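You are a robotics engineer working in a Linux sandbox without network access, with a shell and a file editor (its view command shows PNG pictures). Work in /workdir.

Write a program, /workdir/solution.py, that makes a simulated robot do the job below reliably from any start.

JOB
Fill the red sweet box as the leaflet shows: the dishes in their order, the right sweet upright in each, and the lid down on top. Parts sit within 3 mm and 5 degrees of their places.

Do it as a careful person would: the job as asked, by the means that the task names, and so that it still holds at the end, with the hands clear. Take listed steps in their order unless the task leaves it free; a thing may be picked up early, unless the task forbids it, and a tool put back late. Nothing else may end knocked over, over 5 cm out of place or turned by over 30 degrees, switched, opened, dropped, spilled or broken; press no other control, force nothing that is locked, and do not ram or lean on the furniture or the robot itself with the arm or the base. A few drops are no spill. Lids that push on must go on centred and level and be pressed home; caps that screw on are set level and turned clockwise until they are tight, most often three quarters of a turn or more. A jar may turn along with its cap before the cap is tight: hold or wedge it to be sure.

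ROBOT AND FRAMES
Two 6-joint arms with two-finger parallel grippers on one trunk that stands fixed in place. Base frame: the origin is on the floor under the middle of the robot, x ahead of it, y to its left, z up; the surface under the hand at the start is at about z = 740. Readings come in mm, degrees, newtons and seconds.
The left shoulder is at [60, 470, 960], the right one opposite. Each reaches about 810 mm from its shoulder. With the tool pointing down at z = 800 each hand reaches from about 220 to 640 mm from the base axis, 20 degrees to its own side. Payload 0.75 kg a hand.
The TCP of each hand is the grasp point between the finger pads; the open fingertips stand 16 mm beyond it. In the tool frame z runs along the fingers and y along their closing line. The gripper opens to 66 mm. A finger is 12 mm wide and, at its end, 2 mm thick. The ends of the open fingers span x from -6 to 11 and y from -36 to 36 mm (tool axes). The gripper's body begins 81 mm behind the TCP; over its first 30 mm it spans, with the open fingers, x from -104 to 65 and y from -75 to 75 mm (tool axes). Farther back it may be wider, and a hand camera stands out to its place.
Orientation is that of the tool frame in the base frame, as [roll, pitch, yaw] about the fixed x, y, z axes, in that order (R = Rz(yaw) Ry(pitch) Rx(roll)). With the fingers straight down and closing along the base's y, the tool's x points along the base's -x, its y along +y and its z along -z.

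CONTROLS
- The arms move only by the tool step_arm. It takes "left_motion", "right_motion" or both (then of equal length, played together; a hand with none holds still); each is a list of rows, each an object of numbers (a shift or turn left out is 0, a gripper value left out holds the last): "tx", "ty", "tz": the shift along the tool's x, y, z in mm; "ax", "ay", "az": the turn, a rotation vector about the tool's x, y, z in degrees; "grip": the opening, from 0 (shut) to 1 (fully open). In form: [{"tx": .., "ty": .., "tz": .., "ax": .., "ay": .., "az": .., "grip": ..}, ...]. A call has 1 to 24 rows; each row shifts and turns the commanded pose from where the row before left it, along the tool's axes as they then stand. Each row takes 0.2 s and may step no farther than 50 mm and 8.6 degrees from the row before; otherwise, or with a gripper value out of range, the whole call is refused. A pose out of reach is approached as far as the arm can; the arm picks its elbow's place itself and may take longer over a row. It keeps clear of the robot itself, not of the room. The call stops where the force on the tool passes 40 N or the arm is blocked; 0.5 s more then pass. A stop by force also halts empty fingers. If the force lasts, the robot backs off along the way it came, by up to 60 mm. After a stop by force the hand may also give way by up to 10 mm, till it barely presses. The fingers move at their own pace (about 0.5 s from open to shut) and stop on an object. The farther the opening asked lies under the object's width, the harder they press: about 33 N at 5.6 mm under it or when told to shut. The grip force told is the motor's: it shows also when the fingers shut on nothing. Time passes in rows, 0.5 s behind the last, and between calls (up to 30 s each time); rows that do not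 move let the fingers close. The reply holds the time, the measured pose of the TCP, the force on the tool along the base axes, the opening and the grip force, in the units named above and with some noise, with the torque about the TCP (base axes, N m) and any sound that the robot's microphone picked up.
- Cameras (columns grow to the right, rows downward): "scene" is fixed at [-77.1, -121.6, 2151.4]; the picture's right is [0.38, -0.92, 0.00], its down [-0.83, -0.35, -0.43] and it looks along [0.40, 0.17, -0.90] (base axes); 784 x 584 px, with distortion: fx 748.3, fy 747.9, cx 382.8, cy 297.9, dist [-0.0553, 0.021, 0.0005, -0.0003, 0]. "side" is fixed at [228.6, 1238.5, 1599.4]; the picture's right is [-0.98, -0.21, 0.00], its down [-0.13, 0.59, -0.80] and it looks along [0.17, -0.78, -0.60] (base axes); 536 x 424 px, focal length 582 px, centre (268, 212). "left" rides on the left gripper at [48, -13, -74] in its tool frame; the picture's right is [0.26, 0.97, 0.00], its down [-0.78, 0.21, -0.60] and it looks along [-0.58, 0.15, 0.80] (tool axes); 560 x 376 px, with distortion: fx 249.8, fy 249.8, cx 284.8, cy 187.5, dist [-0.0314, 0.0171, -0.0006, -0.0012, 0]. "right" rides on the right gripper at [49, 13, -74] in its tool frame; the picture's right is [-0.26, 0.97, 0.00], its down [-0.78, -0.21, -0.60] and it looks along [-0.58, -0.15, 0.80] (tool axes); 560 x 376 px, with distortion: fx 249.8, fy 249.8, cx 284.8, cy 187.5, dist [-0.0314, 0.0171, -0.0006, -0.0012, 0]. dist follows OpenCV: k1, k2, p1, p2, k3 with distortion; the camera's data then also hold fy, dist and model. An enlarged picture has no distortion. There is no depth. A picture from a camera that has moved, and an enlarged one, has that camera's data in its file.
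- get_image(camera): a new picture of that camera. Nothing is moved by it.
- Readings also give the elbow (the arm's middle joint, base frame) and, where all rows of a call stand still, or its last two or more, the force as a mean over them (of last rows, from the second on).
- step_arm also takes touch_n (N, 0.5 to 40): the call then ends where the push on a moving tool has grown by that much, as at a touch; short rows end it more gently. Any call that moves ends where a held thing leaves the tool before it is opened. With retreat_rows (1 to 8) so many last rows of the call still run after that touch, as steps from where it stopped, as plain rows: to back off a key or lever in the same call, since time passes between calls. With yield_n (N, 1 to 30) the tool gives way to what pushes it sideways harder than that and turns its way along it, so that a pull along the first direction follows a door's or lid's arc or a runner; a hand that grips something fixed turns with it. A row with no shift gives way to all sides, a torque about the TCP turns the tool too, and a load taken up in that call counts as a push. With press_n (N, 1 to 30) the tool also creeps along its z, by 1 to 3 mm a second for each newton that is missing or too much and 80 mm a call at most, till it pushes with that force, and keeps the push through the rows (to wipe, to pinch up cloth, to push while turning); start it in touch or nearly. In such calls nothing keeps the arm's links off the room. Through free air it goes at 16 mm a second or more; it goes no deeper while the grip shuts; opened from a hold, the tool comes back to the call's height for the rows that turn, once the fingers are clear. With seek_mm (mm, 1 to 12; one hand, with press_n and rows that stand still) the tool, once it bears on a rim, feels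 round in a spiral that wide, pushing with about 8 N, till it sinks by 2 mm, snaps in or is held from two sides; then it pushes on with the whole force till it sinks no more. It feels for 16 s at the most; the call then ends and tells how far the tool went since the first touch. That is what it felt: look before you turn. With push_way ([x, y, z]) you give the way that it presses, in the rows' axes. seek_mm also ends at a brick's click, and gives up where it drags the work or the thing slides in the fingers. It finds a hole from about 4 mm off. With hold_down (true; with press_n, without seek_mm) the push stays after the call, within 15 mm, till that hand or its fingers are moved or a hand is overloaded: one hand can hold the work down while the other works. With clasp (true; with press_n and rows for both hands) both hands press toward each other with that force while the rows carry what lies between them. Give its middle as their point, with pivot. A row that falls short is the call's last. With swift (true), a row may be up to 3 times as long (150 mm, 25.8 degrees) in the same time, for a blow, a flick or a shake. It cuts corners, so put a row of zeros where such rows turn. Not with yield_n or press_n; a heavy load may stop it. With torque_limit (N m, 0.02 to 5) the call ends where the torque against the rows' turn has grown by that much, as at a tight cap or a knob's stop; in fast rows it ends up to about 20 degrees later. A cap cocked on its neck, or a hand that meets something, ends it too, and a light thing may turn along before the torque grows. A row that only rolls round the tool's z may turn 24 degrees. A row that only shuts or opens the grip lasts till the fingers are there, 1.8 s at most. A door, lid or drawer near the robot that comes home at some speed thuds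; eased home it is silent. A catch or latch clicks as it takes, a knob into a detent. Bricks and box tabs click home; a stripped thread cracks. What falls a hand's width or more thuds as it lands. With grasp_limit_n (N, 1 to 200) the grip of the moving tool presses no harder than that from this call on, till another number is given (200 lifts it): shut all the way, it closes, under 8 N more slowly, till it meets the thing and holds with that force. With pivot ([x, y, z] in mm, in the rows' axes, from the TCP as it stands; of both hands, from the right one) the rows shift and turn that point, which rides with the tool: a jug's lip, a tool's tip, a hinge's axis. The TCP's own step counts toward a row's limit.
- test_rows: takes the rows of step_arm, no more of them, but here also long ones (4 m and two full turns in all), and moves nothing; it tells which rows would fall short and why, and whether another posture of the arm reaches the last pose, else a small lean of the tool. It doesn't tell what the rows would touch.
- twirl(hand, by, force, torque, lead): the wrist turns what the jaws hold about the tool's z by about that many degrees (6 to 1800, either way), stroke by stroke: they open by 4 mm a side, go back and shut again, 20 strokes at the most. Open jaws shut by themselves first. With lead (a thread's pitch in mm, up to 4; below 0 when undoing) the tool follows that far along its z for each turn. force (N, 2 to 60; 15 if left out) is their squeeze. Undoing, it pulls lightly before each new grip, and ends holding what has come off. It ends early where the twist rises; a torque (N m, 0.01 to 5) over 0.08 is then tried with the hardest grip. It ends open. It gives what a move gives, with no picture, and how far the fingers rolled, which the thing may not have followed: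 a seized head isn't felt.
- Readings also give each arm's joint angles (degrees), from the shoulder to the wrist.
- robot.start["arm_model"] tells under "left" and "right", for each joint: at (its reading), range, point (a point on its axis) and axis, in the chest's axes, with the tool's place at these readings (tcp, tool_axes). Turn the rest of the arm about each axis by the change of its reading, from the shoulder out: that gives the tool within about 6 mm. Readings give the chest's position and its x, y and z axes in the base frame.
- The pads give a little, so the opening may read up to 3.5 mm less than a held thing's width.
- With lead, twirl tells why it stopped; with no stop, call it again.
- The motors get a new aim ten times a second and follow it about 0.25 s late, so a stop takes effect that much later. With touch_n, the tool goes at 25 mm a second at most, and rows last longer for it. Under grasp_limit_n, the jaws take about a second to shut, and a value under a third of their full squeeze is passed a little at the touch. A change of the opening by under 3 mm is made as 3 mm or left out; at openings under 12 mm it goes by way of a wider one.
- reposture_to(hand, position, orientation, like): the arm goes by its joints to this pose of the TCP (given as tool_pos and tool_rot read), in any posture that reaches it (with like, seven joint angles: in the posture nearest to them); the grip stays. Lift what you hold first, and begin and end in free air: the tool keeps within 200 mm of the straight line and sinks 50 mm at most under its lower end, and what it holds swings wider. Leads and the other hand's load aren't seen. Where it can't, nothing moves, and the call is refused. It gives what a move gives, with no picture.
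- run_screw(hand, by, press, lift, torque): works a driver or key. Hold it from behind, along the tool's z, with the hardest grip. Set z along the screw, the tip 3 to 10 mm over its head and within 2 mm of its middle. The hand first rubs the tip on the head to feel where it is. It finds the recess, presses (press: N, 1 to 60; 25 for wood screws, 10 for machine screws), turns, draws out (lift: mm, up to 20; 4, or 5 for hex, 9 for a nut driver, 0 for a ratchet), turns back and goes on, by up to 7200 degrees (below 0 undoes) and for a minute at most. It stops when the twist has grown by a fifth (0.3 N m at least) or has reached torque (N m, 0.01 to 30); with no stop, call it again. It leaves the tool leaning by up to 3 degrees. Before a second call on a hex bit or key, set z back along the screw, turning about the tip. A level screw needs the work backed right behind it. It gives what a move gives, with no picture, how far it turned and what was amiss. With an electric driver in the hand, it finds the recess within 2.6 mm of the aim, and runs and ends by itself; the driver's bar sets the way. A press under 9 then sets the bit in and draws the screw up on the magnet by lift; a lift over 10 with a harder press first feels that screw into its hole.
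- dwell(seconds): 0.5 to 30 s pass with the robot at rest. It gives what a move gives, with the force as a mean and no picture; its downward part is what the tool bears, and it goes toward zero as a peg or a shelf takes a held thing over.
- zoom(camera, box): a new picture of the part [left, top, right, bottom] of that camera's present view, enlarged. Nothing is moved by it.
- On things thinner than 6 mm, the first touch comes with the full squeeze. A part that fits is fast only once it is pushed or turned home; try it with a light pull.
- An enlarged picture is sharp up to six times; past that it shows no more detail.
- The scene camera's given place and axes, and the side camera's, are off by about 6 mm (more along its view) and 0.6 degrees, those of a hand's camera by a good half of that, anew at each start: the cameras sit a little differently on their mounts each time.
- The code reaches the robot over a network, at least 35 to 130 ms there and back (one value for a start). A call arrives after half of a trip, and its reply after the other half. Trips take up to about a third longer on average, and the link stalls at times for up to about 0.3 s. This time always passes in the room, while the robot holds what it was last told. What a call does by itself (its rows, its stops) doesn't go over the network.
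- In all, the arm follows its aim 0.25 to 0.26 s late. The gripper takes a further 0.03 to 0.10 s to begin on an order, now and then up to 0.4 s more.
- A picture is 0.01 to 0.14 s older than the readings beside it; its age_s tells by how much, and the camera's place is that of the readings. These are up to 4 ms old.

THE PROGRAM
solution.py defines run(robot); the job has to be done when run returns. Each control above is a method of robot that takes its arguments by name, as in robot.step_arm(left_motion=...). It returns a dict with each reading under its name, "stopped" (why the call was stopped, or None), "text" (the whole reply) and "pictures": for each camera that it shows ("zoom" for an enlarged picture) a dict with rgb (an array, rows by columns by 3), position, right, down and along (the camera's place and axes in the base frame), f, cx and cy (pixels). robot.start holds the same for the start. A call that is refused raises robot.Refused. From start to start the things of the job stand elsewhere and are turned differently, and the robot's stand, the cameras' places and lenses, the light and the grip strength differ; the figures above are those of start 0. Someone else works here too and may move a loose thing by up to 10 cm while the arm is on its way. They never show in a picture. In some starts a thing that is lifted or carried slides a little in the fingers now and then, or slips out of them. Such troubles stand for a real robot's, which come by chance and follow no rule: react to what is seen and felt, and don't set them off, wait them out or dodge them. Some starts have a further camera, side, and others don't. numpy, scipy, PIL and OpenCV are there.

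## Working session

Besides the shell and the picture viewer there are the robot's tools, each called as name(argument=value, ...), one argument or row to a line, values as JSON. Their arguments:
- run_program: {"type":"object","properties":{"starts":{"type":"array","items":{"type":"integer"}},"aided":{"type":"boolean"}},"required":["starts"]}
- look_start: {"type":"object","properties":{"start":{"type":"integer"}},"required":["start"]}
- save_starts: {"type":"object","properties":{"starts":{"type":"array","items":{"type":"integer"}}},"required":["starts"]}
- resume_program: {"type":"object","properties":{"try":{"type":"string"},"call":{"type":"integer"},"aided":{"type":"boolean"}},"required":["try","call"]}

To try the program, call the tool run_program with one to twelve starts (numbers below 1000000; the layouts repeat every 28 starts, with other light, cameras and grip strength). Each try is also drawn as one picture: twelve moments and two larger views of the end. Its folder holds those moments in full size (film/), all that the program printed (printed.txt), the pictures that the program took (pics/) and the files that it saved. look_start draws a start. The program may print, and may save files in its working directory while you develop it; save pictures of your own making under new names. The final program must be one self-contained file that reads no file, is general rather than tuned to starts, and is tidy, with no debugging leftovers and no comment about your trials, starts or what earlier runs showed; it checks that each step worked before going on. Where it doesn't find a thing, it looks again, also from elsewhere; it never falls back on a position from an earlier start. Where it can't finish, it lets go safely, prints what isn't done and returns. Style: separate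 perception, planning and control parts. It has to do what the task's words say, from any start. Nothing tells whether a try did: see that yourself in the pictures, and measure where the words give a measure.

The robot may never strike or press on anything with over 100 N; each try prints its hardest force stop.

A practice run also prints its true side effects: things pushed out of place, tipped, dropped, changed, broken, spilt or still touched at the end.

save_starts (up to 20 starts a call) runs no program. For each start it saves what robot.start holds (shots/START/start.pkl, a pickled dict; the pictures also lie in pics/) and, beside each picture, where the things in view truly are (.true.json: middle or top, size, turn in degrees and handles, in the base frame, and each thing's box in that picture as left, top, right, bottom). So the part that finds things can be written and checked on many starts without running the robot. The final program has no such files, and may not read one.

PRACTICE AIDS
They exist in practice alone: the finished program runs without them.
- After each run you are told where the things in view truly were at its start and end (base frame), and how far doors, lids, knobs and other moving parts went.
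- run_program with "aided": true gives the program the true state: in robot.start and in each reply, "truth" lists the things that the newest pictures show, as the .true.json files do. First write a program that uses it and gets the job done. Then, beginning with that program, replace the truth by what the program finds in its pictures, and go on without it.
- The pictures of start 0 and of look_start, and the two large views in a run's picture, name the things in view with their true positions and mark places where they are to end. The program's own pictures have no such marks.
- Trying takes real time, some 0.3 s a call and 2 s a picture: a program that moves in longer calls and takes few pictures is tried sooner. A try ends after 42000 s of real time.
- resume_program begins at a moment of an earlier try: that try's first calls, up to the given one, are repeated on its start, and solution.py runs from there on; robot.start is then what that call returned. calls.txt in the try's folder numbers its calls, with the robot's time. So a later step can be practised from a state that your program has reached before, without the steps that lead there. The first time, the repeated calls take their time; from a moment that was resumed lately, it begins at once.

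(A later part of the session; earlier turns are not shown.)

```bash
cd /workdir && cat src/f_eyes.py src/h_control.py
```

```text
# ======================================================================================
# Perception: colours, tracking known things and finding missing ones
# ======================================================================================

# Colours as differences from the table's wood: log red/green, log blue/green, log brightness.
FAN_HUES = {"pink": (0.35, 0.22), "purple": (0.25, 0.75), "blue": (-0.6, 0.6),
            "green": (-0.6, -0.38), "yellow": (0.05, -0.9), "orange": (0.36, -0.7)}
SWEET_COLOURS = {"mooncake": (0.34, -0.62, -0.72), "tea": (-0.38, -0.62, -0.55),
                 "taro": (0.24, 0.72, -0.42), "foil": (1.35, 0.2, -1.1),
                 "sesame": (0.23, -0.47, -0.38), "peach": (0.47, 0.35, -0.18),
                 "almond": (-0.06, 0.09, 0.1)}
GLARE = np.array([-0.13, 0.24])

SEARCH_ORDER = (  # names, the turns to try, the step in mm
    (("leaflet",), np.arange(-36, 37, 1.5), 4.0), (("lid",), range(0, 60, 3), 3.0),
    (("box",), range(0, 60, 3), 3.0), (("board",), range(-27, 28), 3.0),
    (FANS, range(0, 360, 5), 2.0), (("white",), range(0, 60, 6), 2.0), (SWEETS, (0,), 1.5))
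LARGE_THINGS = ("leaflet", "lid", "box", "board")
GOOD_FIT = 0.34
SURE_FIT = 0.5


def tint(log_colours):
    red, green, blue = log_colours.T
    return np.stack([red - green, blue - green, (red + green + blue) / 3], -1)


def patches(rows, columns):
    """The work area in slightly overlapping pieces."""
    xs, ys = np.linspace(*WORK_AREA[:2], rows + 1), np.linspace(*WORK_AREA[2:], columns + 1)
    return [np.r_[x, y] + (-6, 6, -6, 6)
            for y, x in itertools.product(itertools.pairwise(ys), itertools.pairwise(xs))]


class Shot:
    """One picture, read against what is known of the world."""

    def __init__(self, world, camera, view):
        self.world, self.view = world, view
        self.camera = camera + " camera"
        self.hand = camera if camera in HANDS else None
        self.scores = {}

    def seen(self, name):
        return self.scores.get(name, 0) > GOOD_FIT

    def places(self):
        """The known things that may be in the picture, in the camera's frame."""
        to_camera = inverse(self.world.place(self.camera))
        places = {name: to_camera @ self.world.place(name) for name in self.world.things}
        return {name: place for name, place in places.items()
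                if self.view.shows(apply(place, SHAPES[name].faces.mean(1)), -200).any()}

    def blockers(self, places):
        faces = {name: apply(place, SHAPES[name].faces) for name, place in places.items()}
        if self.hand:
            faces[self.hand] = apply(self.world.place(self.hand, self.camera),
                                     Fingers(self.world.openings[self.hand], 1.8).faces)
        return faces

    def edges(self, name, place, blockers):
        others = [faces for other, faces in blockers.items() if other != name]
        return visible_edges(self.view, SHAPES[name], place, others)

    def spread(self, name, nudge=0.0):
        """The twists by which a thing may be off its expected place, if it was nudged that much."""
        slopes = self.world.relation(name, self.camera)[1]
        cov = 2 * slopes @ self.world.cov @ slopes.T + np.diag(np.repeat((0.7, 0.4), 3) ** 2)
        if nudge:
            freedom = slopes[:, self.world.spans[name]] @ self.world.freedom(name) * nudge
            cov += freedom @ freedom.T
        return square_root(cov)

    def take_in(self, name, fit, coarseness=1.0, gate=np.inf):
        """Hands a fit to the filter, with the errors that all its edges have in common."""
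        place, slopes = self.world.relation(name, self.camera)
        points = apply(fit.place, fit.edges.middles)
        middle, size = points.mean(0), max(norm(points.std(0)), 3.0)
        across = coarseness * np.hypot(0.15, 0.25 * norm(middle) / self.view.f)
        common = np.c_[np.diag(np.repeat((across, np.degrees(across / size)), 3)),
                       np.r_[middle * across / size, 0, 0, 0]]
        basis, rows = np.linalg.qr(fit.slopes)
        common = rows @ np.c_[carry_twist(middle, fit.place[:3, 3]) @ common, fit.rivals]
        misses = rows @ twist_between(place, fit.place) + basis.T @ fit.misses
        return self.world.update(rows @ slopes, misses, np.eye(6) + common @ common.T, gate)

    def study_fingers(self):
        shape, place = Fingers(self.world.openings[self.hand]), self.world.place(self.hand, self.camera)
        fit = Fit(self.view, visible_edges(self.view, shape, place), place, self.spread(self.hand))
        if fit.score > SURE_FIT:
            self.take_in(self.hand, fit)
        self.scores[self.hand] = fit.score

    def joint_edges(self, anchor, names, blockers):
        """The visible edges of several things, in the frame of one of them."""
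        return Edges.joined([self.edges(name, self.world.place(name, self.camera), blockers)
                             .moved(self.world.place(name, anchor)) for name in names])

    def align(self):
        """Finds the camera's place from all things at once, where it is still unsure."""
        places = self.places()
        blockers = self.blockers(places)
        counts = {name: len(self.edges(name, place, blockers)) for name, place in places.items()
                  if self.world.parents[name] not in HANDS}
        if sum(counts.values()) < 40:
            return
        anchor = max(counts, key=counts.get)
        edges, spread = self.joint_edges(anchor, counts, blockers), self.spread(anchor)
        if pixel_spread(self.view, edges, places[anchor], spread) > 10:
            fit = Fit(self.view, edges, places[anchor], spread)
            if fit.score > GOOD_FIT:
                self.take_in(anchor, fit, coarseness=8.0)

    def track(self, name, blockers, keenly):
        """Finds a thing where it is expected, or else close by."""
        shape, place = SHAPES[name], self.world.place(name, self.camera)
        dishes = [dish for dish in self.world.children(name) if dish in DISHES and self.world.is_firm(dish)]
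        edges = self.joint_edges(name, [name] + dishes, blockers)
        if len(edges) < (8 if name in SWEETS else 14):
            return
        if np.median(apply(place, edges.middles)[:, 2]) > (1.6 if self.hand else 3.0) * self.view.f:
            return
        fit = Fit(self.view, edges, place, self.spread(name), shape.roughness)
        if fit.score < SURE_FIT and (keenly or len(edges) > 0.5 * len(shape.edges(inverse(place)[:3, 3]))):
            moved = Fit(self.view, edges, place, self.spread(name, 4), shape.roughness)
            if moved.score > max(fit.score, GOOD_FIT) + 0.1:
                fit = moved
                self.world.nudge(name, 4)
        self.scores[name] = fit.score
        coarseness = 1.0 if name in DISHES + ("box", "lid") else 2.0
        if self.seen(name) and not self.take_in(name, fit, coarseness, gate=30) and fit.score > SURE_FIT:
            self.world.nudge(name, 1.5)
            if self.hand:
                self.world.loosen(self.hand, DRIFT)
            self.take_in(name, fit, coarseness, gate=60)

    def study(self, *focus, alone=False):
        """Refines the places of the known things, and of the camera with them."""
        if self.hand and not alone:
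            self.align()
        places = self.places()
        blockers = self.blockers(places)
        for name in sorted(places, key=lambda n: (n != "box", n in SWEETS, n in ("board", "leaflet"),
                                                  norm(places[n][:3, 3]) / SHAPES[n].radius)):
            if (name in focus or not alone) and self.world.parents[name] in (None, "box", self.hand):
                self.track(name, blockers, name in focus)
        return self

    def axis_merits(self, name, axes):
        """How well a sweet matches the picture with its axis along each of these directions."""
        blockers, to_camera = self.blockers(self.places()), inverse(self.world.place(self.camera))
        merits = np.zeros(len(axes))
        for i, axis in enumerate(axes):
            place = to_camera @ pose(self.world.place(name)[:3, 3], leaning(axis))
            edges = self.edges(name, place, blockers)
            if len(edges) > 8:
                fit = Fit(self.view, edges, place, np.diag((1.5, 1.5, 2, 1, 1, 1)), Sweet.roughness)
                merits[i] = (fit.score - 0.4) * len(edges)
        return merits

    def wood(self):
        x0, x1, y0, y1 = WORK_AREA
        spots = np.mgrid[x0:x1:8, y0:y1:8, TABLE_Z:TABLE_Z + 1].reshape(3, -1).T
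        points = apply(inverse(self.world.place(self.camera)), spots)
        shown = self.view.shows(points)
        bare = shown & (self.world.beyond_table(spots) < -8)
        for name in self.world.things:
            bare &= self.world.beyond_outline(name, spots) > 12
        columns, rows = self.view.pixels(points[bare if bare.sum() > 20 else shown]).astype(int).T
        return np.median(tint(self.view.log[rows, columns]), axis=0)

    def likeness(self, names, place):
        """For each of these names, from 0 to 1, how well the colours at this place suit it."""
        shape = SHAPES[names[0]]
        patch = circle(10).corners(z=4) if names[0] in SWEETS else shape.outline.corners(3, shape.top)
        colours = tint(self.view.colours_within(apply(place, patch))) - self.wood
        if len(colours) < 20:
            return [0.0] * len(names)
        if names[0] in SWEETS:
            known = np.array([SWEET_COLOURS[name] for name in names])
            slack = (0.04, 0.06, 0.2) + np.abs(known) * (0.15, 0.15, 0.0)
            return 1 / (1 + (((colours.mean(0) - known) / slack) ** 2).sum(1) / 6)
        hues = colours[:, :2]
        glare = np.clip(hues @ GLARE / (GLARE @ GLARE), 0, 1)
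        vivid = norm(hues - np.outer(glare, GLARE), axis=1) > 0.15
        if names[0] in FANS:
            votes = (hues[vivid] @ unit([FAN_HUES[name] for name in FANS]).T).argmax(1)
            return [np.sum(votes == FANS.index(name)) / max(len(votes), 0.15 * len(hues))
                    for name in names]
        if names[0] in ("white", "board"):
            return [min(1.0, 1.3 * np.mean(~vivid & (glare > 0.2)))]
        return [1.0]

    def is_vacant(self, name, place):
        """Whether a missing thing could lie here, with the known things where they are."""
        world, spot = self.world, place[:3, 3]
        if world.beyond_table(spot) > 0:
            return False
        holders = ("board", "box") + DISHES * (name in SWEETS) + SWEETS * (name not in SWEETS)
        return all(world.beyond_outline(other, spot) > 8 for other in world.obstacles(*holders))

    def sightings(self, names, yaws, step, area):
        """Looks for things of one kind in an area: gives merit, name and pose of each match."""
        camera = self.world.place(self.camera)
        blockers = self.blockers(self.places())
        spread = both_axes(camera[:3, :3].T) * (step, step, 2, 0.5, 0.5, 2)
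        spots = sweep_table(self.view, camera, SHAPES[names[0]], list(yaws), step, area)
        spots = (spot for spot in spots if self.is_vacant(names[0], spot))
        for spot in itertools.islice(spots, 12):
            for name, likeness in zip(names, self.likeness(names, inverse(camera) @ spot)):
                place = inverse(camera) @ self.world.resting(name, spot)[1]
                edges = self.edges(name, place, blockers) if likeness > 0.3 else ()
                if len(edges) >= (10 if name in SWEETS else 30):
                    fit = Fit(self.view, edges, place, spread, SHAPES[name].roughness)
                    if fit.score > GOOD_FIT:
                        yield fit.score * likeness, name, camera @ fit.place


class Eyes:
    def __init__(self, robot, world):
        self.robot, self.world = robot, world
        self.lenses = {}
        for camera in ("scene",) + HANDS:
            view = View(robot.get_image(camera=camera)["pictures"][camera])
            self.lenses[camera] = view
            if camera in HANDS:
                mount = inverse(told_tool_pose(robot.start, camera)) @ view.told_pose
                world.put(camera + " camera", camera, mount, (5, 4, 7, 0.4, 0.4, 0.4))
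            else:
                world.put("scene camera", None, view.told_pose, (7, 7, 14, 0.6, 0.6, 0.6))

    def shoot(self, camera, points=None):
        """A picture, enlarged round these points (base frame) if any are given."""
        if points is not None:
            lens = self.lenses[camera]
            pixels = lens.pixels(apply(inverse(self.world.place(camera + " camera")), points))
            low, high = np.clip((pixels.min(0), pixels.max(0)), 0, lens.size)
            size = lens.size * max(*((high - low) / lens.size), 1 / 6)
            if size[0] < 0.9 * lens.size[0]:
                low = np.clip((low + high - size) / 2, 0, lens.size - size)
                reply = self.robot.zoom(camera=camera, box=[int(v) for v in (*low, *(low + size))])
                return Shot(self.world, camera, View(reply["pictures"]["zoom"]))
        return Shot(self.world, camera, View(self.robot.get_image(camera=camera)["pictures"][camera]))

    def look(self, camera, *focus):
        return self.shoot(camera).study(*focus)

    def look_closely(self, camera, name, margin=15.0):
        """Studies a picture that is enlarged round the thing."""
        shape = SHAPES[name]
        corners = np.vstack([shape.outline.corners(-margin, z) for z in (-shape.waist, shape.top)])
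        return self.shoot(camera, apply(self.world.place(name), corners)).study(name)

    def look_at_fingers(self, hand):
        self.shoot(hand).study_fingers()
        tips = list(itertools.product((-14, 16), (-46, 46), (-10, 20)))
        self.shoot(hand, apply(self.world.place(hand), tips)).study_fingers()

    def discover(self, wanted, shots):
        """Adds those of the wanted things that show in the shots, each given with its area."""
        for group, yaws, step in SEARCH_ORDER:
            names = [name for name in group if name in wanted and name not in self.world.things]
            if not names:
                continue
            found = [(*sighting, shot) for shot, area in shots
                     for sighting in shot.sightings(names, yaws, step, area)]
            for _, name, place, shot in sorted(found, key=lambda sighting: -sighting[0]):
                if name not in self.world.things and shot.is_vacant(name, place):
                    self.world.settle(name, place, 25.0)
                    if not shot.study(name, alone=True).seen(name):
                        self.world.forget(name)

    def review(self, wanted, shots):
        """Drops those of the wanted things that have gone, and looks for all that are missing."""
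        for shot, _ in shots:
            shot.study()
        for name in wanted:
            scores = [shot.scores[name] for shot, _ in shots if name in shot.scores]
            if scores and max(scores) < GOOD_FIT:
                self.world.forget(name)
        self.discover(wanted, shots)

    def all_in_place(self):
        """Whether the scene camera shows all that stands on the table where it was."""
        shot = self.look("scene")
        if shot.seen("box"):
            self.look_closely("scene", "box")
        return all(shot.seen(name) for name in self.world.children(None) if name in shot.scores)

    def survey(self, wanted):
        """Goes over the table with the scene camera: as a whole, then enlarged piece by piece."""
        self.review([name for name in wanted if name in LARGE_THINGS], [(self.shoot("scene"), WORK_AREA)])
        if self.world.table is None and "board" in self.world.things:
            self.world.table = self.world.place("board")
        tiles = []
        for x0, x1, y0, y1 in patches(3, 5):
            corners = itertools.product((x0 - 50, x1 + 50), (y0 - 50, y1 + 50), [TABLE_Z + 15])
            tiles.append((self.shoot("scene", list(corners)), (x0, x1, y0, y1)))
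        self.review([name for name in wanted if name not in LARGE_THINGS], tiles)


# ======================================================================================
# Control: moving the soft arms to where the fingers truly have to be
# ======================================================================================

FULL_OPENING = 66.0
ROW_KEYS = ("tx", "ty", "tz", "ax", "ay", "az")


class JointLag:
    """How far each joint stays behind its command: a sag, and friction against its motion."""

    FRICTION = np.array([0.35, 0.7, 0.4, 0.1, 0.1, 0.1])
    SCATTER = np.array([0.6, 0.6, 0.6, 0.13, 0.13, 0.13])  # of the tool, from move to move

    def __init__(self):
        self.values = np.r_[0, -0.6, 0.25, 0, 0, 0, self.FRICTION]
        self.cov = np.diag(np.r_[[0.4] * 6, 0.25 * self.FRICTION]) ** 2

    def scatter(self, joints):
        root = np.linalg.solve(joint_slopes(*forward(joints)), np.diag(self.SCATTER))
        return root @ root.T + np.eye(6) * 0.05 ** 2

    def lead(self, ways):
        return self.values[:6] + ways * self.values[6:]

    def learn(self, lag, ways, moved, scatter):
        """Takes in the lag at the end of a move, of joints that ran or should have run."""
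        self.cov += np.diag(np.r_[[1.0] * 6, self.FRICTION ** 2 / 3]) * 0.0003 * (1 + norm(moved))
        ran = moved * np.sign(ways) > 0.06
        telling = ran | ((np.abs(ways) == 1) & ((lag - self.lead(ways)) * ways > 0))
        rows = np.c_[np.eye(6), np.diag(np.sign(ways))][telling]
        gain = np.linalg.solve(rows @ self.cov @ rows.T + scatter[telling][:, telling], rows @ self.cov).T
        self.values += gain @ np.clip(lag[telling] - rows @ self.values, -1.5, 1.5)
        self.cov -= gain @ rows @ self.cov
        self.values[6:] = np.clip(self.values[6:], 0.4 * self.FRICTION, 2 * self.FRICTION)


class Arm:
    def __init__(self, robot, world, hand):
        self.robot, self.world, self.hand = robot, world, hand
        self.aim = world.joints(hand)
        self.lag = JointLag()

    @property
    def tool(self):
        return self.world.place(self.hand)

    @property
    def opening(self):
        return self.world.openings[self.hand]

    def rows_to(self, aim):
        step = inverse(forward(self.aim)[0]) @ forward(aim)[0]
        shift, rotation = step[:3, 3], turn_vector(step[:3, :3])
        if norm(shift) > 49 or norm(rotation) > 8.5:
            return self.rows_to((self.aim + aim) / 2) + self.rows_to(aim)
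        self.aim = aim
        return [dict(zip(ROW_KEYS, np.r_[shift, rotation].tolist()))]

    def play(self, rows, **options):
        """Runs the rows. If they end early, the robot goes on from where the tool has got to."""
        for first in range(0, len(rows), 24):
            try:
                reply = self.robot.step_arm(**{self.hand + "_motion": rows[first:first + 24]}, **options)
                self.world.read(reply)
                trouble = reply["stopped"] or ("out of reach" in reply["text"] and "fell short")
            except self.robot.Refused as refusal:
                trouble = f"was refused: {refusal}"
            if trouble:
                self.aim = self.world.joints(self.hand)
                self.lag = JointLag()
                raise Setback(f"the {self.hand} arm {trouble}")

    def grip(self, opening, **options):
        self.play([{"grip": opening / FULL_OPENING}], **options)

    def follow(self, path, pace, opening=None, learn=True):
        """Runs along joint readings at this many mm a row, easing in and out."""
        path = np.vstack([self.world.joints(self.hand), path])
        tools = [forward(joints)[0] for joints in path]
        twists = np.array([twist_between(a, b) for a, b in itertools.pairwise(tools)])
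        effort = np.maximum(norm(twists[:, :3], axis=1), 5 * norm(twists[:, 3:], axis=1)) / pace
        effort = np.r_[0, np.cumsum(effort)]
        count = np.arange(int(effort[-1] + 1.3 + min(effort[-1], 1.7)))
        speeds = np.minimum(1, np.minimum(0.4 + 0.4 * count, 0.12 * 2.5 ** count[::-1].clip(0, 3)))
        marks = np.r_[0, np.cumsum(speeds)] / speeds.sum() * effort[-1]
        wanted = np.array([np.interp(marks, effort, joint) for joint in path.T]).T
        scatter = self.lag.scatter(path[-1])
        firmness = np.minimum(1, np.ptp(path, axis=0) / np.sqrt(0.4 * np.diag(scatter)))
        ways = np.sign(np.diff(wanted, axis=0)) * firmness
        rows = [row for aim in wanted[1:] + self.lag.lead(ways) for row in self.rows_to(aim)]
        if opening is not None and abs(opening - self.opening) > 1.5:
            rows[0]["grip"] = opening / FULL_OPENING
        self.play(rows)
        if learn:
            joints = self.world.joints(self.hand)
            self.lag.learn(self.aim - joints, ways[-1], joints - path[0], scatter)

    def line(self, tool, pace=12.0, opening=None, learn=True):
        """Goes straight to a pose of the tool."""
        start, twist = self.tool, twist_between(self.tool, tool)
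        shares = np.linspace(0, 1, 2 + int(norm(twist[:3]) / 25))[1:]
        path = [self.world.joints_within_reach(self.hand, twisted(start, twist * share))
                for share in shares]
        if np.abs(path[-1] - self.world.joints(self.hand)).max() > 90:
            raise Setback(f"the {self.hand} wrist is at the end of its range")
        self.follow(path, pace, opening, learn)

    def miss(self, tool):
        twist = twist_between(self.tool, tool)
        return max(norm(twist[:3] * (1, 1, 0.5)), norm(twist[3:]))

    def settle(self, tool, tolerance, opening=None):
        """Goes to a pose, and again till the readings agree."""
        for _ in range(5):
            if self.miss(tool) < tolerance and opening is None:
                return
            self.line(tool, opening=opening)
            opening = None
```

```bash
cd /workdir && cat src/g_planning.py
```

```text
# ======================================================================================
# Planning: grips, stances, stopovers and paths
# ======================================================================================

DOWNWARD = about(1, 180)
Handling = collections.namedtuple("Handling", "width approach release force drops hover tolerance")
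Move = collections.namedtuple("Move", "cost name hand grip goal")
Goal = collections.namedtuple("Goal", "parent local")  # a pose in the box's frame, or the base's
NO_MOVE = Move(np.inf, None, None, None, None)
DETOUR = 3.5  # the cost of handling a thing once more


def handling(name):
    """The gripped width, the openings before and after, the squeeze, the heights from which
    the thing may be let go, and how high over that and how finely it is lined up."""
    if name in SWEETS:
        width = SHAPES[name].width
        return Handling(width, width + 14, width + 4, 3.0, (2.0, 3.5, 5.0, 7.0, 9.0), 0.0, 0.7)
    if name == "lid":
        return Handling(2 * KNOB_RADIUS, 44.0, 36.0, 200.0, (-1.5,), 12.5, 0.7)
    return Handling(4.2 if name == "box" else DISH_WALL, 20.0, 13.0, 200.0, (0.5,), 14.0, 1.2)


def grip_at(point, angle, tilt, depth):
    """The tool pose that has this point between the pads, that far behind the fingertips.
    The tool leans in the plane of the given heading, with its camera on the upper side."""
    rotation = about(2, angle) @ DOWNWARD @ about(1, tilt)
    return pose(point - rotation @ (3.2, 0, 16 - depth), rotation)


def tilt_cost(tilt):
    return (tilt / (30 if tilt > 0 else 14)) ** 2


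def wall_grips(outline, thickness, height, walls):
    """Pinches of these walls. The thing's weight twists it least where the wall is nearest to it."""
    corners = outline.corners(thickness / 2, height)
    sums = cv2.moments(corners[:, :2].astype(np.float32))
    weight = np.array([sums["m10"], sums["m01"], 0]) / sums["m00"]
    for wall in walls:
        a, b = corners[wall], corners[(wall + 1) % len(corners)]
        along = unit(b - a)
        angle = np.degrees(np.arctan2(along[1], along[0]))
        for lever, flip, tilt in itertools.product((-32, -21, -10, -5, 0, 5, 10, 21, 32), (0, 180),
                                                   (-22, -12, 0, 12, 24, 33, 40, 45)):
            run = (weight - a) @ along + lever
            if 12 < run < norm(b - a) - 12:
                point = a + along * run + UP * 4 * abs(np.sin(np.radians(tilt)))
                yield grip_at(point, angle + flip, tilt, 0), tilt_cost(tilt) + (lever / 16) ** 2


@functools.cache
def grips(name):
    """Tool poses in the thing's frame, each with a cost; its symmetric copies are left out."""
    shape = SHAPES[name]
    if name in SWEETS:
        point, depth = (UP * 0, 4.0) if name in BALLS else (UP * 2.5, 1.5)
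        return [(grip_at(point, 0, tilt, depth), tilt_cost(tilt))
                for tilt in (-10, 0, 10, 20, 28, 35, 41, 46)]
    if name == "lid":
        return [(grip_at(UP * KNOB_MIDDLE, angle, tilt, 7), tilt_cost(tilt))
                for angle in range(0, 60, 10) for tilt in (0, 15, 28, 38, 46, 52)]
    if name == "box":
        return list(wall_grips(shape.outline, 4.2, 10.5, (0,)))
    return list(wall_grips(shape.outline, DISH_WALL, 14.0, (0, 1, 3) if name in FANS else (0,)))


@functools.cache
def copies(name):
    """The turns about its own axis that leave a thing the same."""
    angles = np.arange(0, 360, SHAPES[name].symmetry or 7.5)
    return np.array([pose(rotation=about(2, angle)) for angle in angles])


@functools.cache
def gripper_points(opening):
    """Points on the gripper in the tool frame, and the room that each needs."""
    sections = np.array(Fingers.SECTIONS)
    fingers = []
    for z in (16, 13, 10, 7, 4, 1, -2, -6, -10, -16, -24, -34, -50):
        x0, x1, y0, y1 = (np.interp(z, sections[:, 4], column) for column in sections.T[:4])
        fingers += [(x, side * (opening / 2 + y), z) for side in (-1, 1)
                    for x in (x0, (x0 + x1) / 2, x1) for y in (y0, y1)]
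    body = [*itertools.product((-104, -80, -55), (-25, 0, 25), [-92]),
            *itertools.product((-30, 0, 30), (-75, -50, -25, 25, 50, 75), [-76]),
            *itertools.product((45, 65), (-25, 0, 25), [-67])]
    return np.array(fingers + body, float), np.repeat((0.0, 6.0), (len(fingers), len(body)))


class Planner:
    def __init__(self, world):
        self.world = world
        self.ignored = ()  # things to plan as if they were out of the way
        self.mishaps = []  # tool poses at which something went wrong

    def posture_costs(self, hand, tools):
        joints = self.world.joints_for(hand, tools)
        spare = np.minimum(joints - JOINT_LOW, JOINT_HIGH - joints)
        costs = 1.5 * np.exp(-np.maximum(spare, 0) / 8).sum(1)
        for tool in self.mishaps:
            costs += 1.5 * np.exp(-np.square((tools - tool) / (0.6, 0.6, 0.6, 30)).sum((1, 2)))
        return np.where(spare.min(1) < 0, np.inf, costs), joints

    def room(self, name, place, tools, opening):
        """The room left round the gripper at each tool pose, with the thing at this place."""
        points, needed = gripper_points(round(opening))
        points = apply(tools, points)
        free = self.world.clearance(points, self.world.obstacles(name, *self.ignored))
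        if name not in SWEETS:
            free = np.minimum(free, SHAPES[name].distance(apply(inverse(place), points)))
        return (free - needed).min(1)

    def stance_costs(self, hand, name, place, held, opening, drops=(0.0,)):
        """For each symmetric copy of a grip on the thing at this place: the cost, the joints,
        and the height above the place that the gripper has to keep."""
        tools = place @ copies(name) @ held
        costs, joints = self.posture_costs(hand, tools)
        tight = np.full((len(drops), len(tools)), np.inf)
        usable = np.flatnonzero(np.isfinite(costs))
        for row, drop in zip(tight, drops if len(usable) else ()):
            room = self.room(name, shifted(place, UP * drop), shifted(tools[usable], UP * drop), opening)
            row[usable] = np.where(room > -1.0, 4 * np.exp(-room.clip(-1) / 1.3), np.inf) + (drop / 4) ** 2
        return costs + tight.min(0), joints, np.array(drops)[tight.argmin(0)]

    def approach_opening(self, name):
        tight = self.world.parents[name] == "box"
        return handling(name).release + 1 if tight else handling(name).approach

    def pick_costs(self, hand, name, place, grip):
        return self.stance_costs(hand, name, place, grip, self.approach_opening(name))[:2]

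    def place_costs(self, hand, name, goal, grip):
        how = handling(name)
        return self.stance_costs(hand, name, self.pose_of(goal), grip, how.release, how.drops)

    def pose_of(self, goal):
        return self.world.place(goal.parent) @ goal.local

    @staticmethod
    def swing_cost(name, one, other):
        """Loosely held things swing in the fingers when the wrist rolls far."""
        return ((one[..., 5] - other[..., 5]) / (250 if name in DISHES else 110)) ** 2

    def direct_move(self, name, place, goal, hands=HANDS):
        """The best way for one hand to bring the thing from this place to the goal."""
        best = NO_MOVE
        for hand, (grip, cost) in itertools.product(hands, sorted(grips(name), key=lambda g: g[1])):
            if cost >= best.cost or not all(self.may_reach(hand, p) for p in (place, self.pose_of(goal))):
                continue
            placing, there, _ = self.place_costs(hand, name, goal, grip)
            if cost + placing.min() >= best.cost:
                continue
            picking, here = self.pick_costs(hand, name, place, grip)
            total = cost + picking + (placing + self.swing_cost(name, here[:, None], there)).min(1)
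            total += np.abs(here[:, 5] - self.world.joints(hand)[5]) / 1500
            if total.min() < best.cost:
                best = Move(total.min(), name, hand, copies(name)[total.argmin()] @ grip, goal)
        return best

    @staticmethod
    def may_reach(hand, place):
        return norm((place[:3, 3] - SHOULDER[hand])[:2]) < 800

    def free_spots(self, name, hands, shunned=None):
        """Level spots for setting the thing down, those that suit these hands first."""
        world, radius = self.world, SHAPES[name].radius
        x0, x1, y0, y1 = WORK_AREA
        spots = np.mgrid[x0:x1:6, y0:y1:6, TABLE_Z + 4:TABLE_Z + 5].reshape(3, -1).T
        free = np.min([world.beyond_outline(other, spots) - 70 * (other == shunned)
                       for other in world.obstacles(name, "board")] + [beyond_robot(spots)], axis=0)
        past_board = world.beyond_outline("board", spots)
        level = (past_board > radius + 6) | ((past_board < -18) & (name in SWEETS)) | (name == "lid")
        gap = 12 if name == "lid" else 30
        spots = spots[level & (free > radius + gap) & (world.beyond_table(spots) < -45)]
        spans = np.array([norm((spots - SHOULDER[hand])[:, :2], axis=1) for hand in hands])
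        spots = spots[np.argsort(np.abs(spans - 480).max(0))]
        while len(spots):
            yield spots[0]
            spots = spots[norm(spots - spots[0], axis=1) > 50]

    def stopovers(self, name, hands, count, shunned=None):
        spots = itertools.islice(self.free_spots(name, hands, shunned), count)
        for spot, yaw in itertools.product(spots, range(0, 360, 45) if name in FANS else (0,)):
            yield Goal(*self.world.resting(name, SHAPES[name].standing(*spot[:2], yaw)))

    def nearer_hand(self, name):
        return HANDS[int(self.world.place(name)[1, 3] < 0)]

    def next_move(self, name, goal):
        """The first move of the best route to the goal, which may lead over a stopover on the
        table. The cost is that of the whole route."""
        place = self.world.place(name)
        best = self.direct_move(name, place, goal)
        least = DETOUR + self.direct_move(name, place, Goal(None, place)).cost / 2
        for stopover in itertools.chain(self.stopovers(name, HANDS, 4),
                                        self.stopovers(name, [self.nearer_hand(name)], 1)):
            if least >= best.cost:
                break
            second = self.direct_move(name, stopover.local, goal)
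            if second.cost + least < best.cost:
                first = self.direct_move(name, place, stopover)
                if first.cost + second.cost + DETOUR < best.cost:
                    best = first._replace(cost=first.cost + second.cost + DETOUR)
        return best

    def clearing_move(self, name, goal, cost):
        """A move that takes a neighbour out of the way, if that makes the route cheaper."""
        world, best = self.world, NO_MOVE._replace(cost=cost)
        for other in world.children(None):
            if other in STEPS and other != name and world.beyond_outline(other, world.place(name)[:3, 3]) < 130:
                self.ignored = (other,)
                after = self.next_move(name, goal).cost + DETOUR
                self.ignored = ()
                if after < best.cost:
                    move = self.move_away(other, name)
                    best = min(best, move._replace(cost=move.cost + after), key=lambda m: m.cost)
        return best

    def move_away(self, name, shunned):
        goals = self.stopovers(name, [self.nearer_hand(name)], 2, shunned)
        return min((self.direct_move(name, self.world.place(name), goal) for goal in goals),
                   key=lambda move: move.cost, default=NO_MOVE)

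    def righting_move(self, name):
        """A move that turns a toppled sweet toward upright: the tool leans one way as it picks
        the sweet up, and the other way as it sets it down."""
        place, shape, best = self.world.place(name), SHAPES[name], NO_MOVE
        lean = np.degrees(np.arctan2(place[1, 2], place[0, 2]))
        for hand in HANDS:
            picks, picking = self.leaning_tools(hand, name, place, (lean, lean + 180))
            for spot in itertools.islice(self.free_spots(name, [hand]), 8):
                places, placing = self.leaning_tools(hand, name, shape.standing(*spot[:2]), range(0, 360, 15))
                goals = places[None] @ (np.linalg.inv(picks) @ place)[:, None]
                total = picking[:, None] + placing + np.degrees(np.arccos(goals[..., 2, 2].clip(-1, 1))) / 5
                total += max(self.world.beyond_table(spot) + 130, 0) / 25
                i, j = np.unravel_index(total.argmin(), total.shape)
                if total[i, j] < best.cost and self.world.beyond_outline("board", spot) > 35:
                    goal = Goal(None, shape.lying(spot, goals[i, j, :3, :3]))
                    best = Move(total[i, j], name, hand, inverse(place) @ picks[i], goal)
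        return best

    def leaning_tools(self, hand, name, place, angles):
        stances = list(itertools.product(angles, range(-40, 46, 5)))
        tools = np.array([grip_at(place[:3, 3], angle, tilt, 4.0) for angle, tilt in stances])
        room = self.room(name, place, tools, handling(name).approach)
        costs = self.posture_costs(hand, tools)[0] + [(tilt / 30) ** 2 for _, tilt in stances]
        return tools, np.where(room > 1, costs, np.inf)

    def box_shift(self, hand, span):
        """The clear slide that brings the box nearest to this distance from a shoulder, and
        by how much nearer."""
        world, box = self.world, self.world.place("box")
        lengths = np.arange(0, 200, 5.0)
        shifts = np.array([np.outer(lengths, heading(angle)) for angle in range(0, 360, 5)])
        rims = apply(box, SHAPES["box"].rim) + shifts[:, :, None]
        free = np.min([world.beyond_outline(name, rims).min(-1) for name in world.children(None)
                       if name != "box"] + [-world.beyond_table(rims).max(-1)], axis=0)
        clear = np.logical_and.accumulate(free > np.minimum(9, free[:, :1] - 0.5), axis=1)
        excess = np.maximum(norm((box[:3, 3] + shifts - SHOULDER[hand])[..., :2], axis=-1) - span, 0)
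        best = np.unravel_index(np.where(clear, excess + 0.2 * lengths, np.inf).argmin(), clear.shape)
        return shifts[best], excess[0, 0] - excess[best]

    def box_handle(self, shift):
        """The wall by which to slide the box: its own, or that of a dish that sits in it."""
        world, best = self.world, NO_MOVE
        handles = ["box"] + [name for name in world.children("box") if name in FANS]
        for name, hand in itertools.product(handles, HANDS):
            for grip, cost in grips(name):
                tools = world.place(name) @ copies(name) @ grip
                lever = (tools[:, :3, 3] - world.place("box")[:3, 3])[:, :2]
                total = cost + (name != "box") + 6 * (1 - unit(lever) @ unit(shift[:2]))
                total += self.posture_costs(hand, shifted(tools, shift))[0]
                if total.min() < best.cost:
                    total += self.pick_costs(hand, name, world.place(name), grip)[0]
                if total.min() < best.cost:
                    best = Move(total.min(), name, hand, copies(name)[total.argmin()] @ grip, None)
        return best

    def landing(self, hand, name, goal, near=None):
        """The goal, turned and raised to suit the way in which the thing is held. A thing that
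        has swung in the fingers may come down aslant, if the hand cannot make up for it."""
        held = self.world.place(name, hand)
        most = 90 if goal.parent is None else 20 if name in SWEETS else 6
        for slant in sorted(range(-most, most + 1, 2), key=abs):
            grip = inverse(pose(PINCH, about(1, slant)) @ pose(-PINCH) @ held)
            costs, joints, drops = self.place_costs(hand, name, goal, grip)
            costs = costs + self.swing_cost(name, joints, self.world.joints(hand))
            if near is not None:
                costs += 20 * np.square(self.pose_of(goal) @ copies(name) @ grip - near)[:, :3, :3].sum((1, 2))
            best = costs.argmin()
            if costs[best] < 25:
                return goal._replace(local=shifted(goal.local @ copies(name)[best] @ grip @ held, UP * drops[best]))
        return None

    def swept_points(self, hand):
        points = [gripper_points(round(self.world.openings[hand]))[0]]
        points += [apply(self.world.place(name, hand), SHAPES[name].rim)
                   for name in self.world.children(hand)]
        return np.vstack(points)

    def path(self, hand, end, margin=22.0):
        """Joints from here to the end, raised and drawn in where things are in the way."""
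        world, start = self.world, self.world.joints(hand)
        shares = np.linspace(0, 1, 2 + int(np.max(np.abs(end - start) / (3, 4, 6, 8, 8, 10))))
        tools = [world.tool_at(hand, start + (end - start) * share) for share in shares]
        heights = np.interp(shares, (0, 1), (tools[0][2, 3], tools[-1][2, 3]))
        bumps = np.minimum(1, 5 * np.minimum(shares, 1 - shares))[:, None]
        sags = np.outer(np.maximum(heights - [tool[2, 3] for tool in tools], 0), UP)
        inward = unit([(SHOULDER[hand] - tool[:3, 3]) * (1, 1, 0) for tool in tools])
        points = np.array([apply(tool, self.swept_points(hand)) for tool in tools])
        best = np.inf, sags
        for lift, pull in itertools.product((0, 25, 55, 90), (0, 50, 110, 180)):
            shifts = sags + bumps * (UP * lift + inward * pull)
            free = world.clearance(points + shifts[:, None], world.obstacles()).min(1)
            cost = lift + pull + 3 * np.square(np.maximum(margin - free, 0)).sum()
            best = min(best, (cost, shifts), key=lambda choice: choice[0])
        path = np.array([world.joints_within_reach(hand, shifted(*pair)) for pair in zip(tools, best[1])])
        straight = start + np.outer(shares, end - start)
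        path = straight + wrap(path - straight)
        return np.vstack([np.clip(path[1:-1], JOINT_LOW - 5, JOINT_HIGH + 3), end])
```

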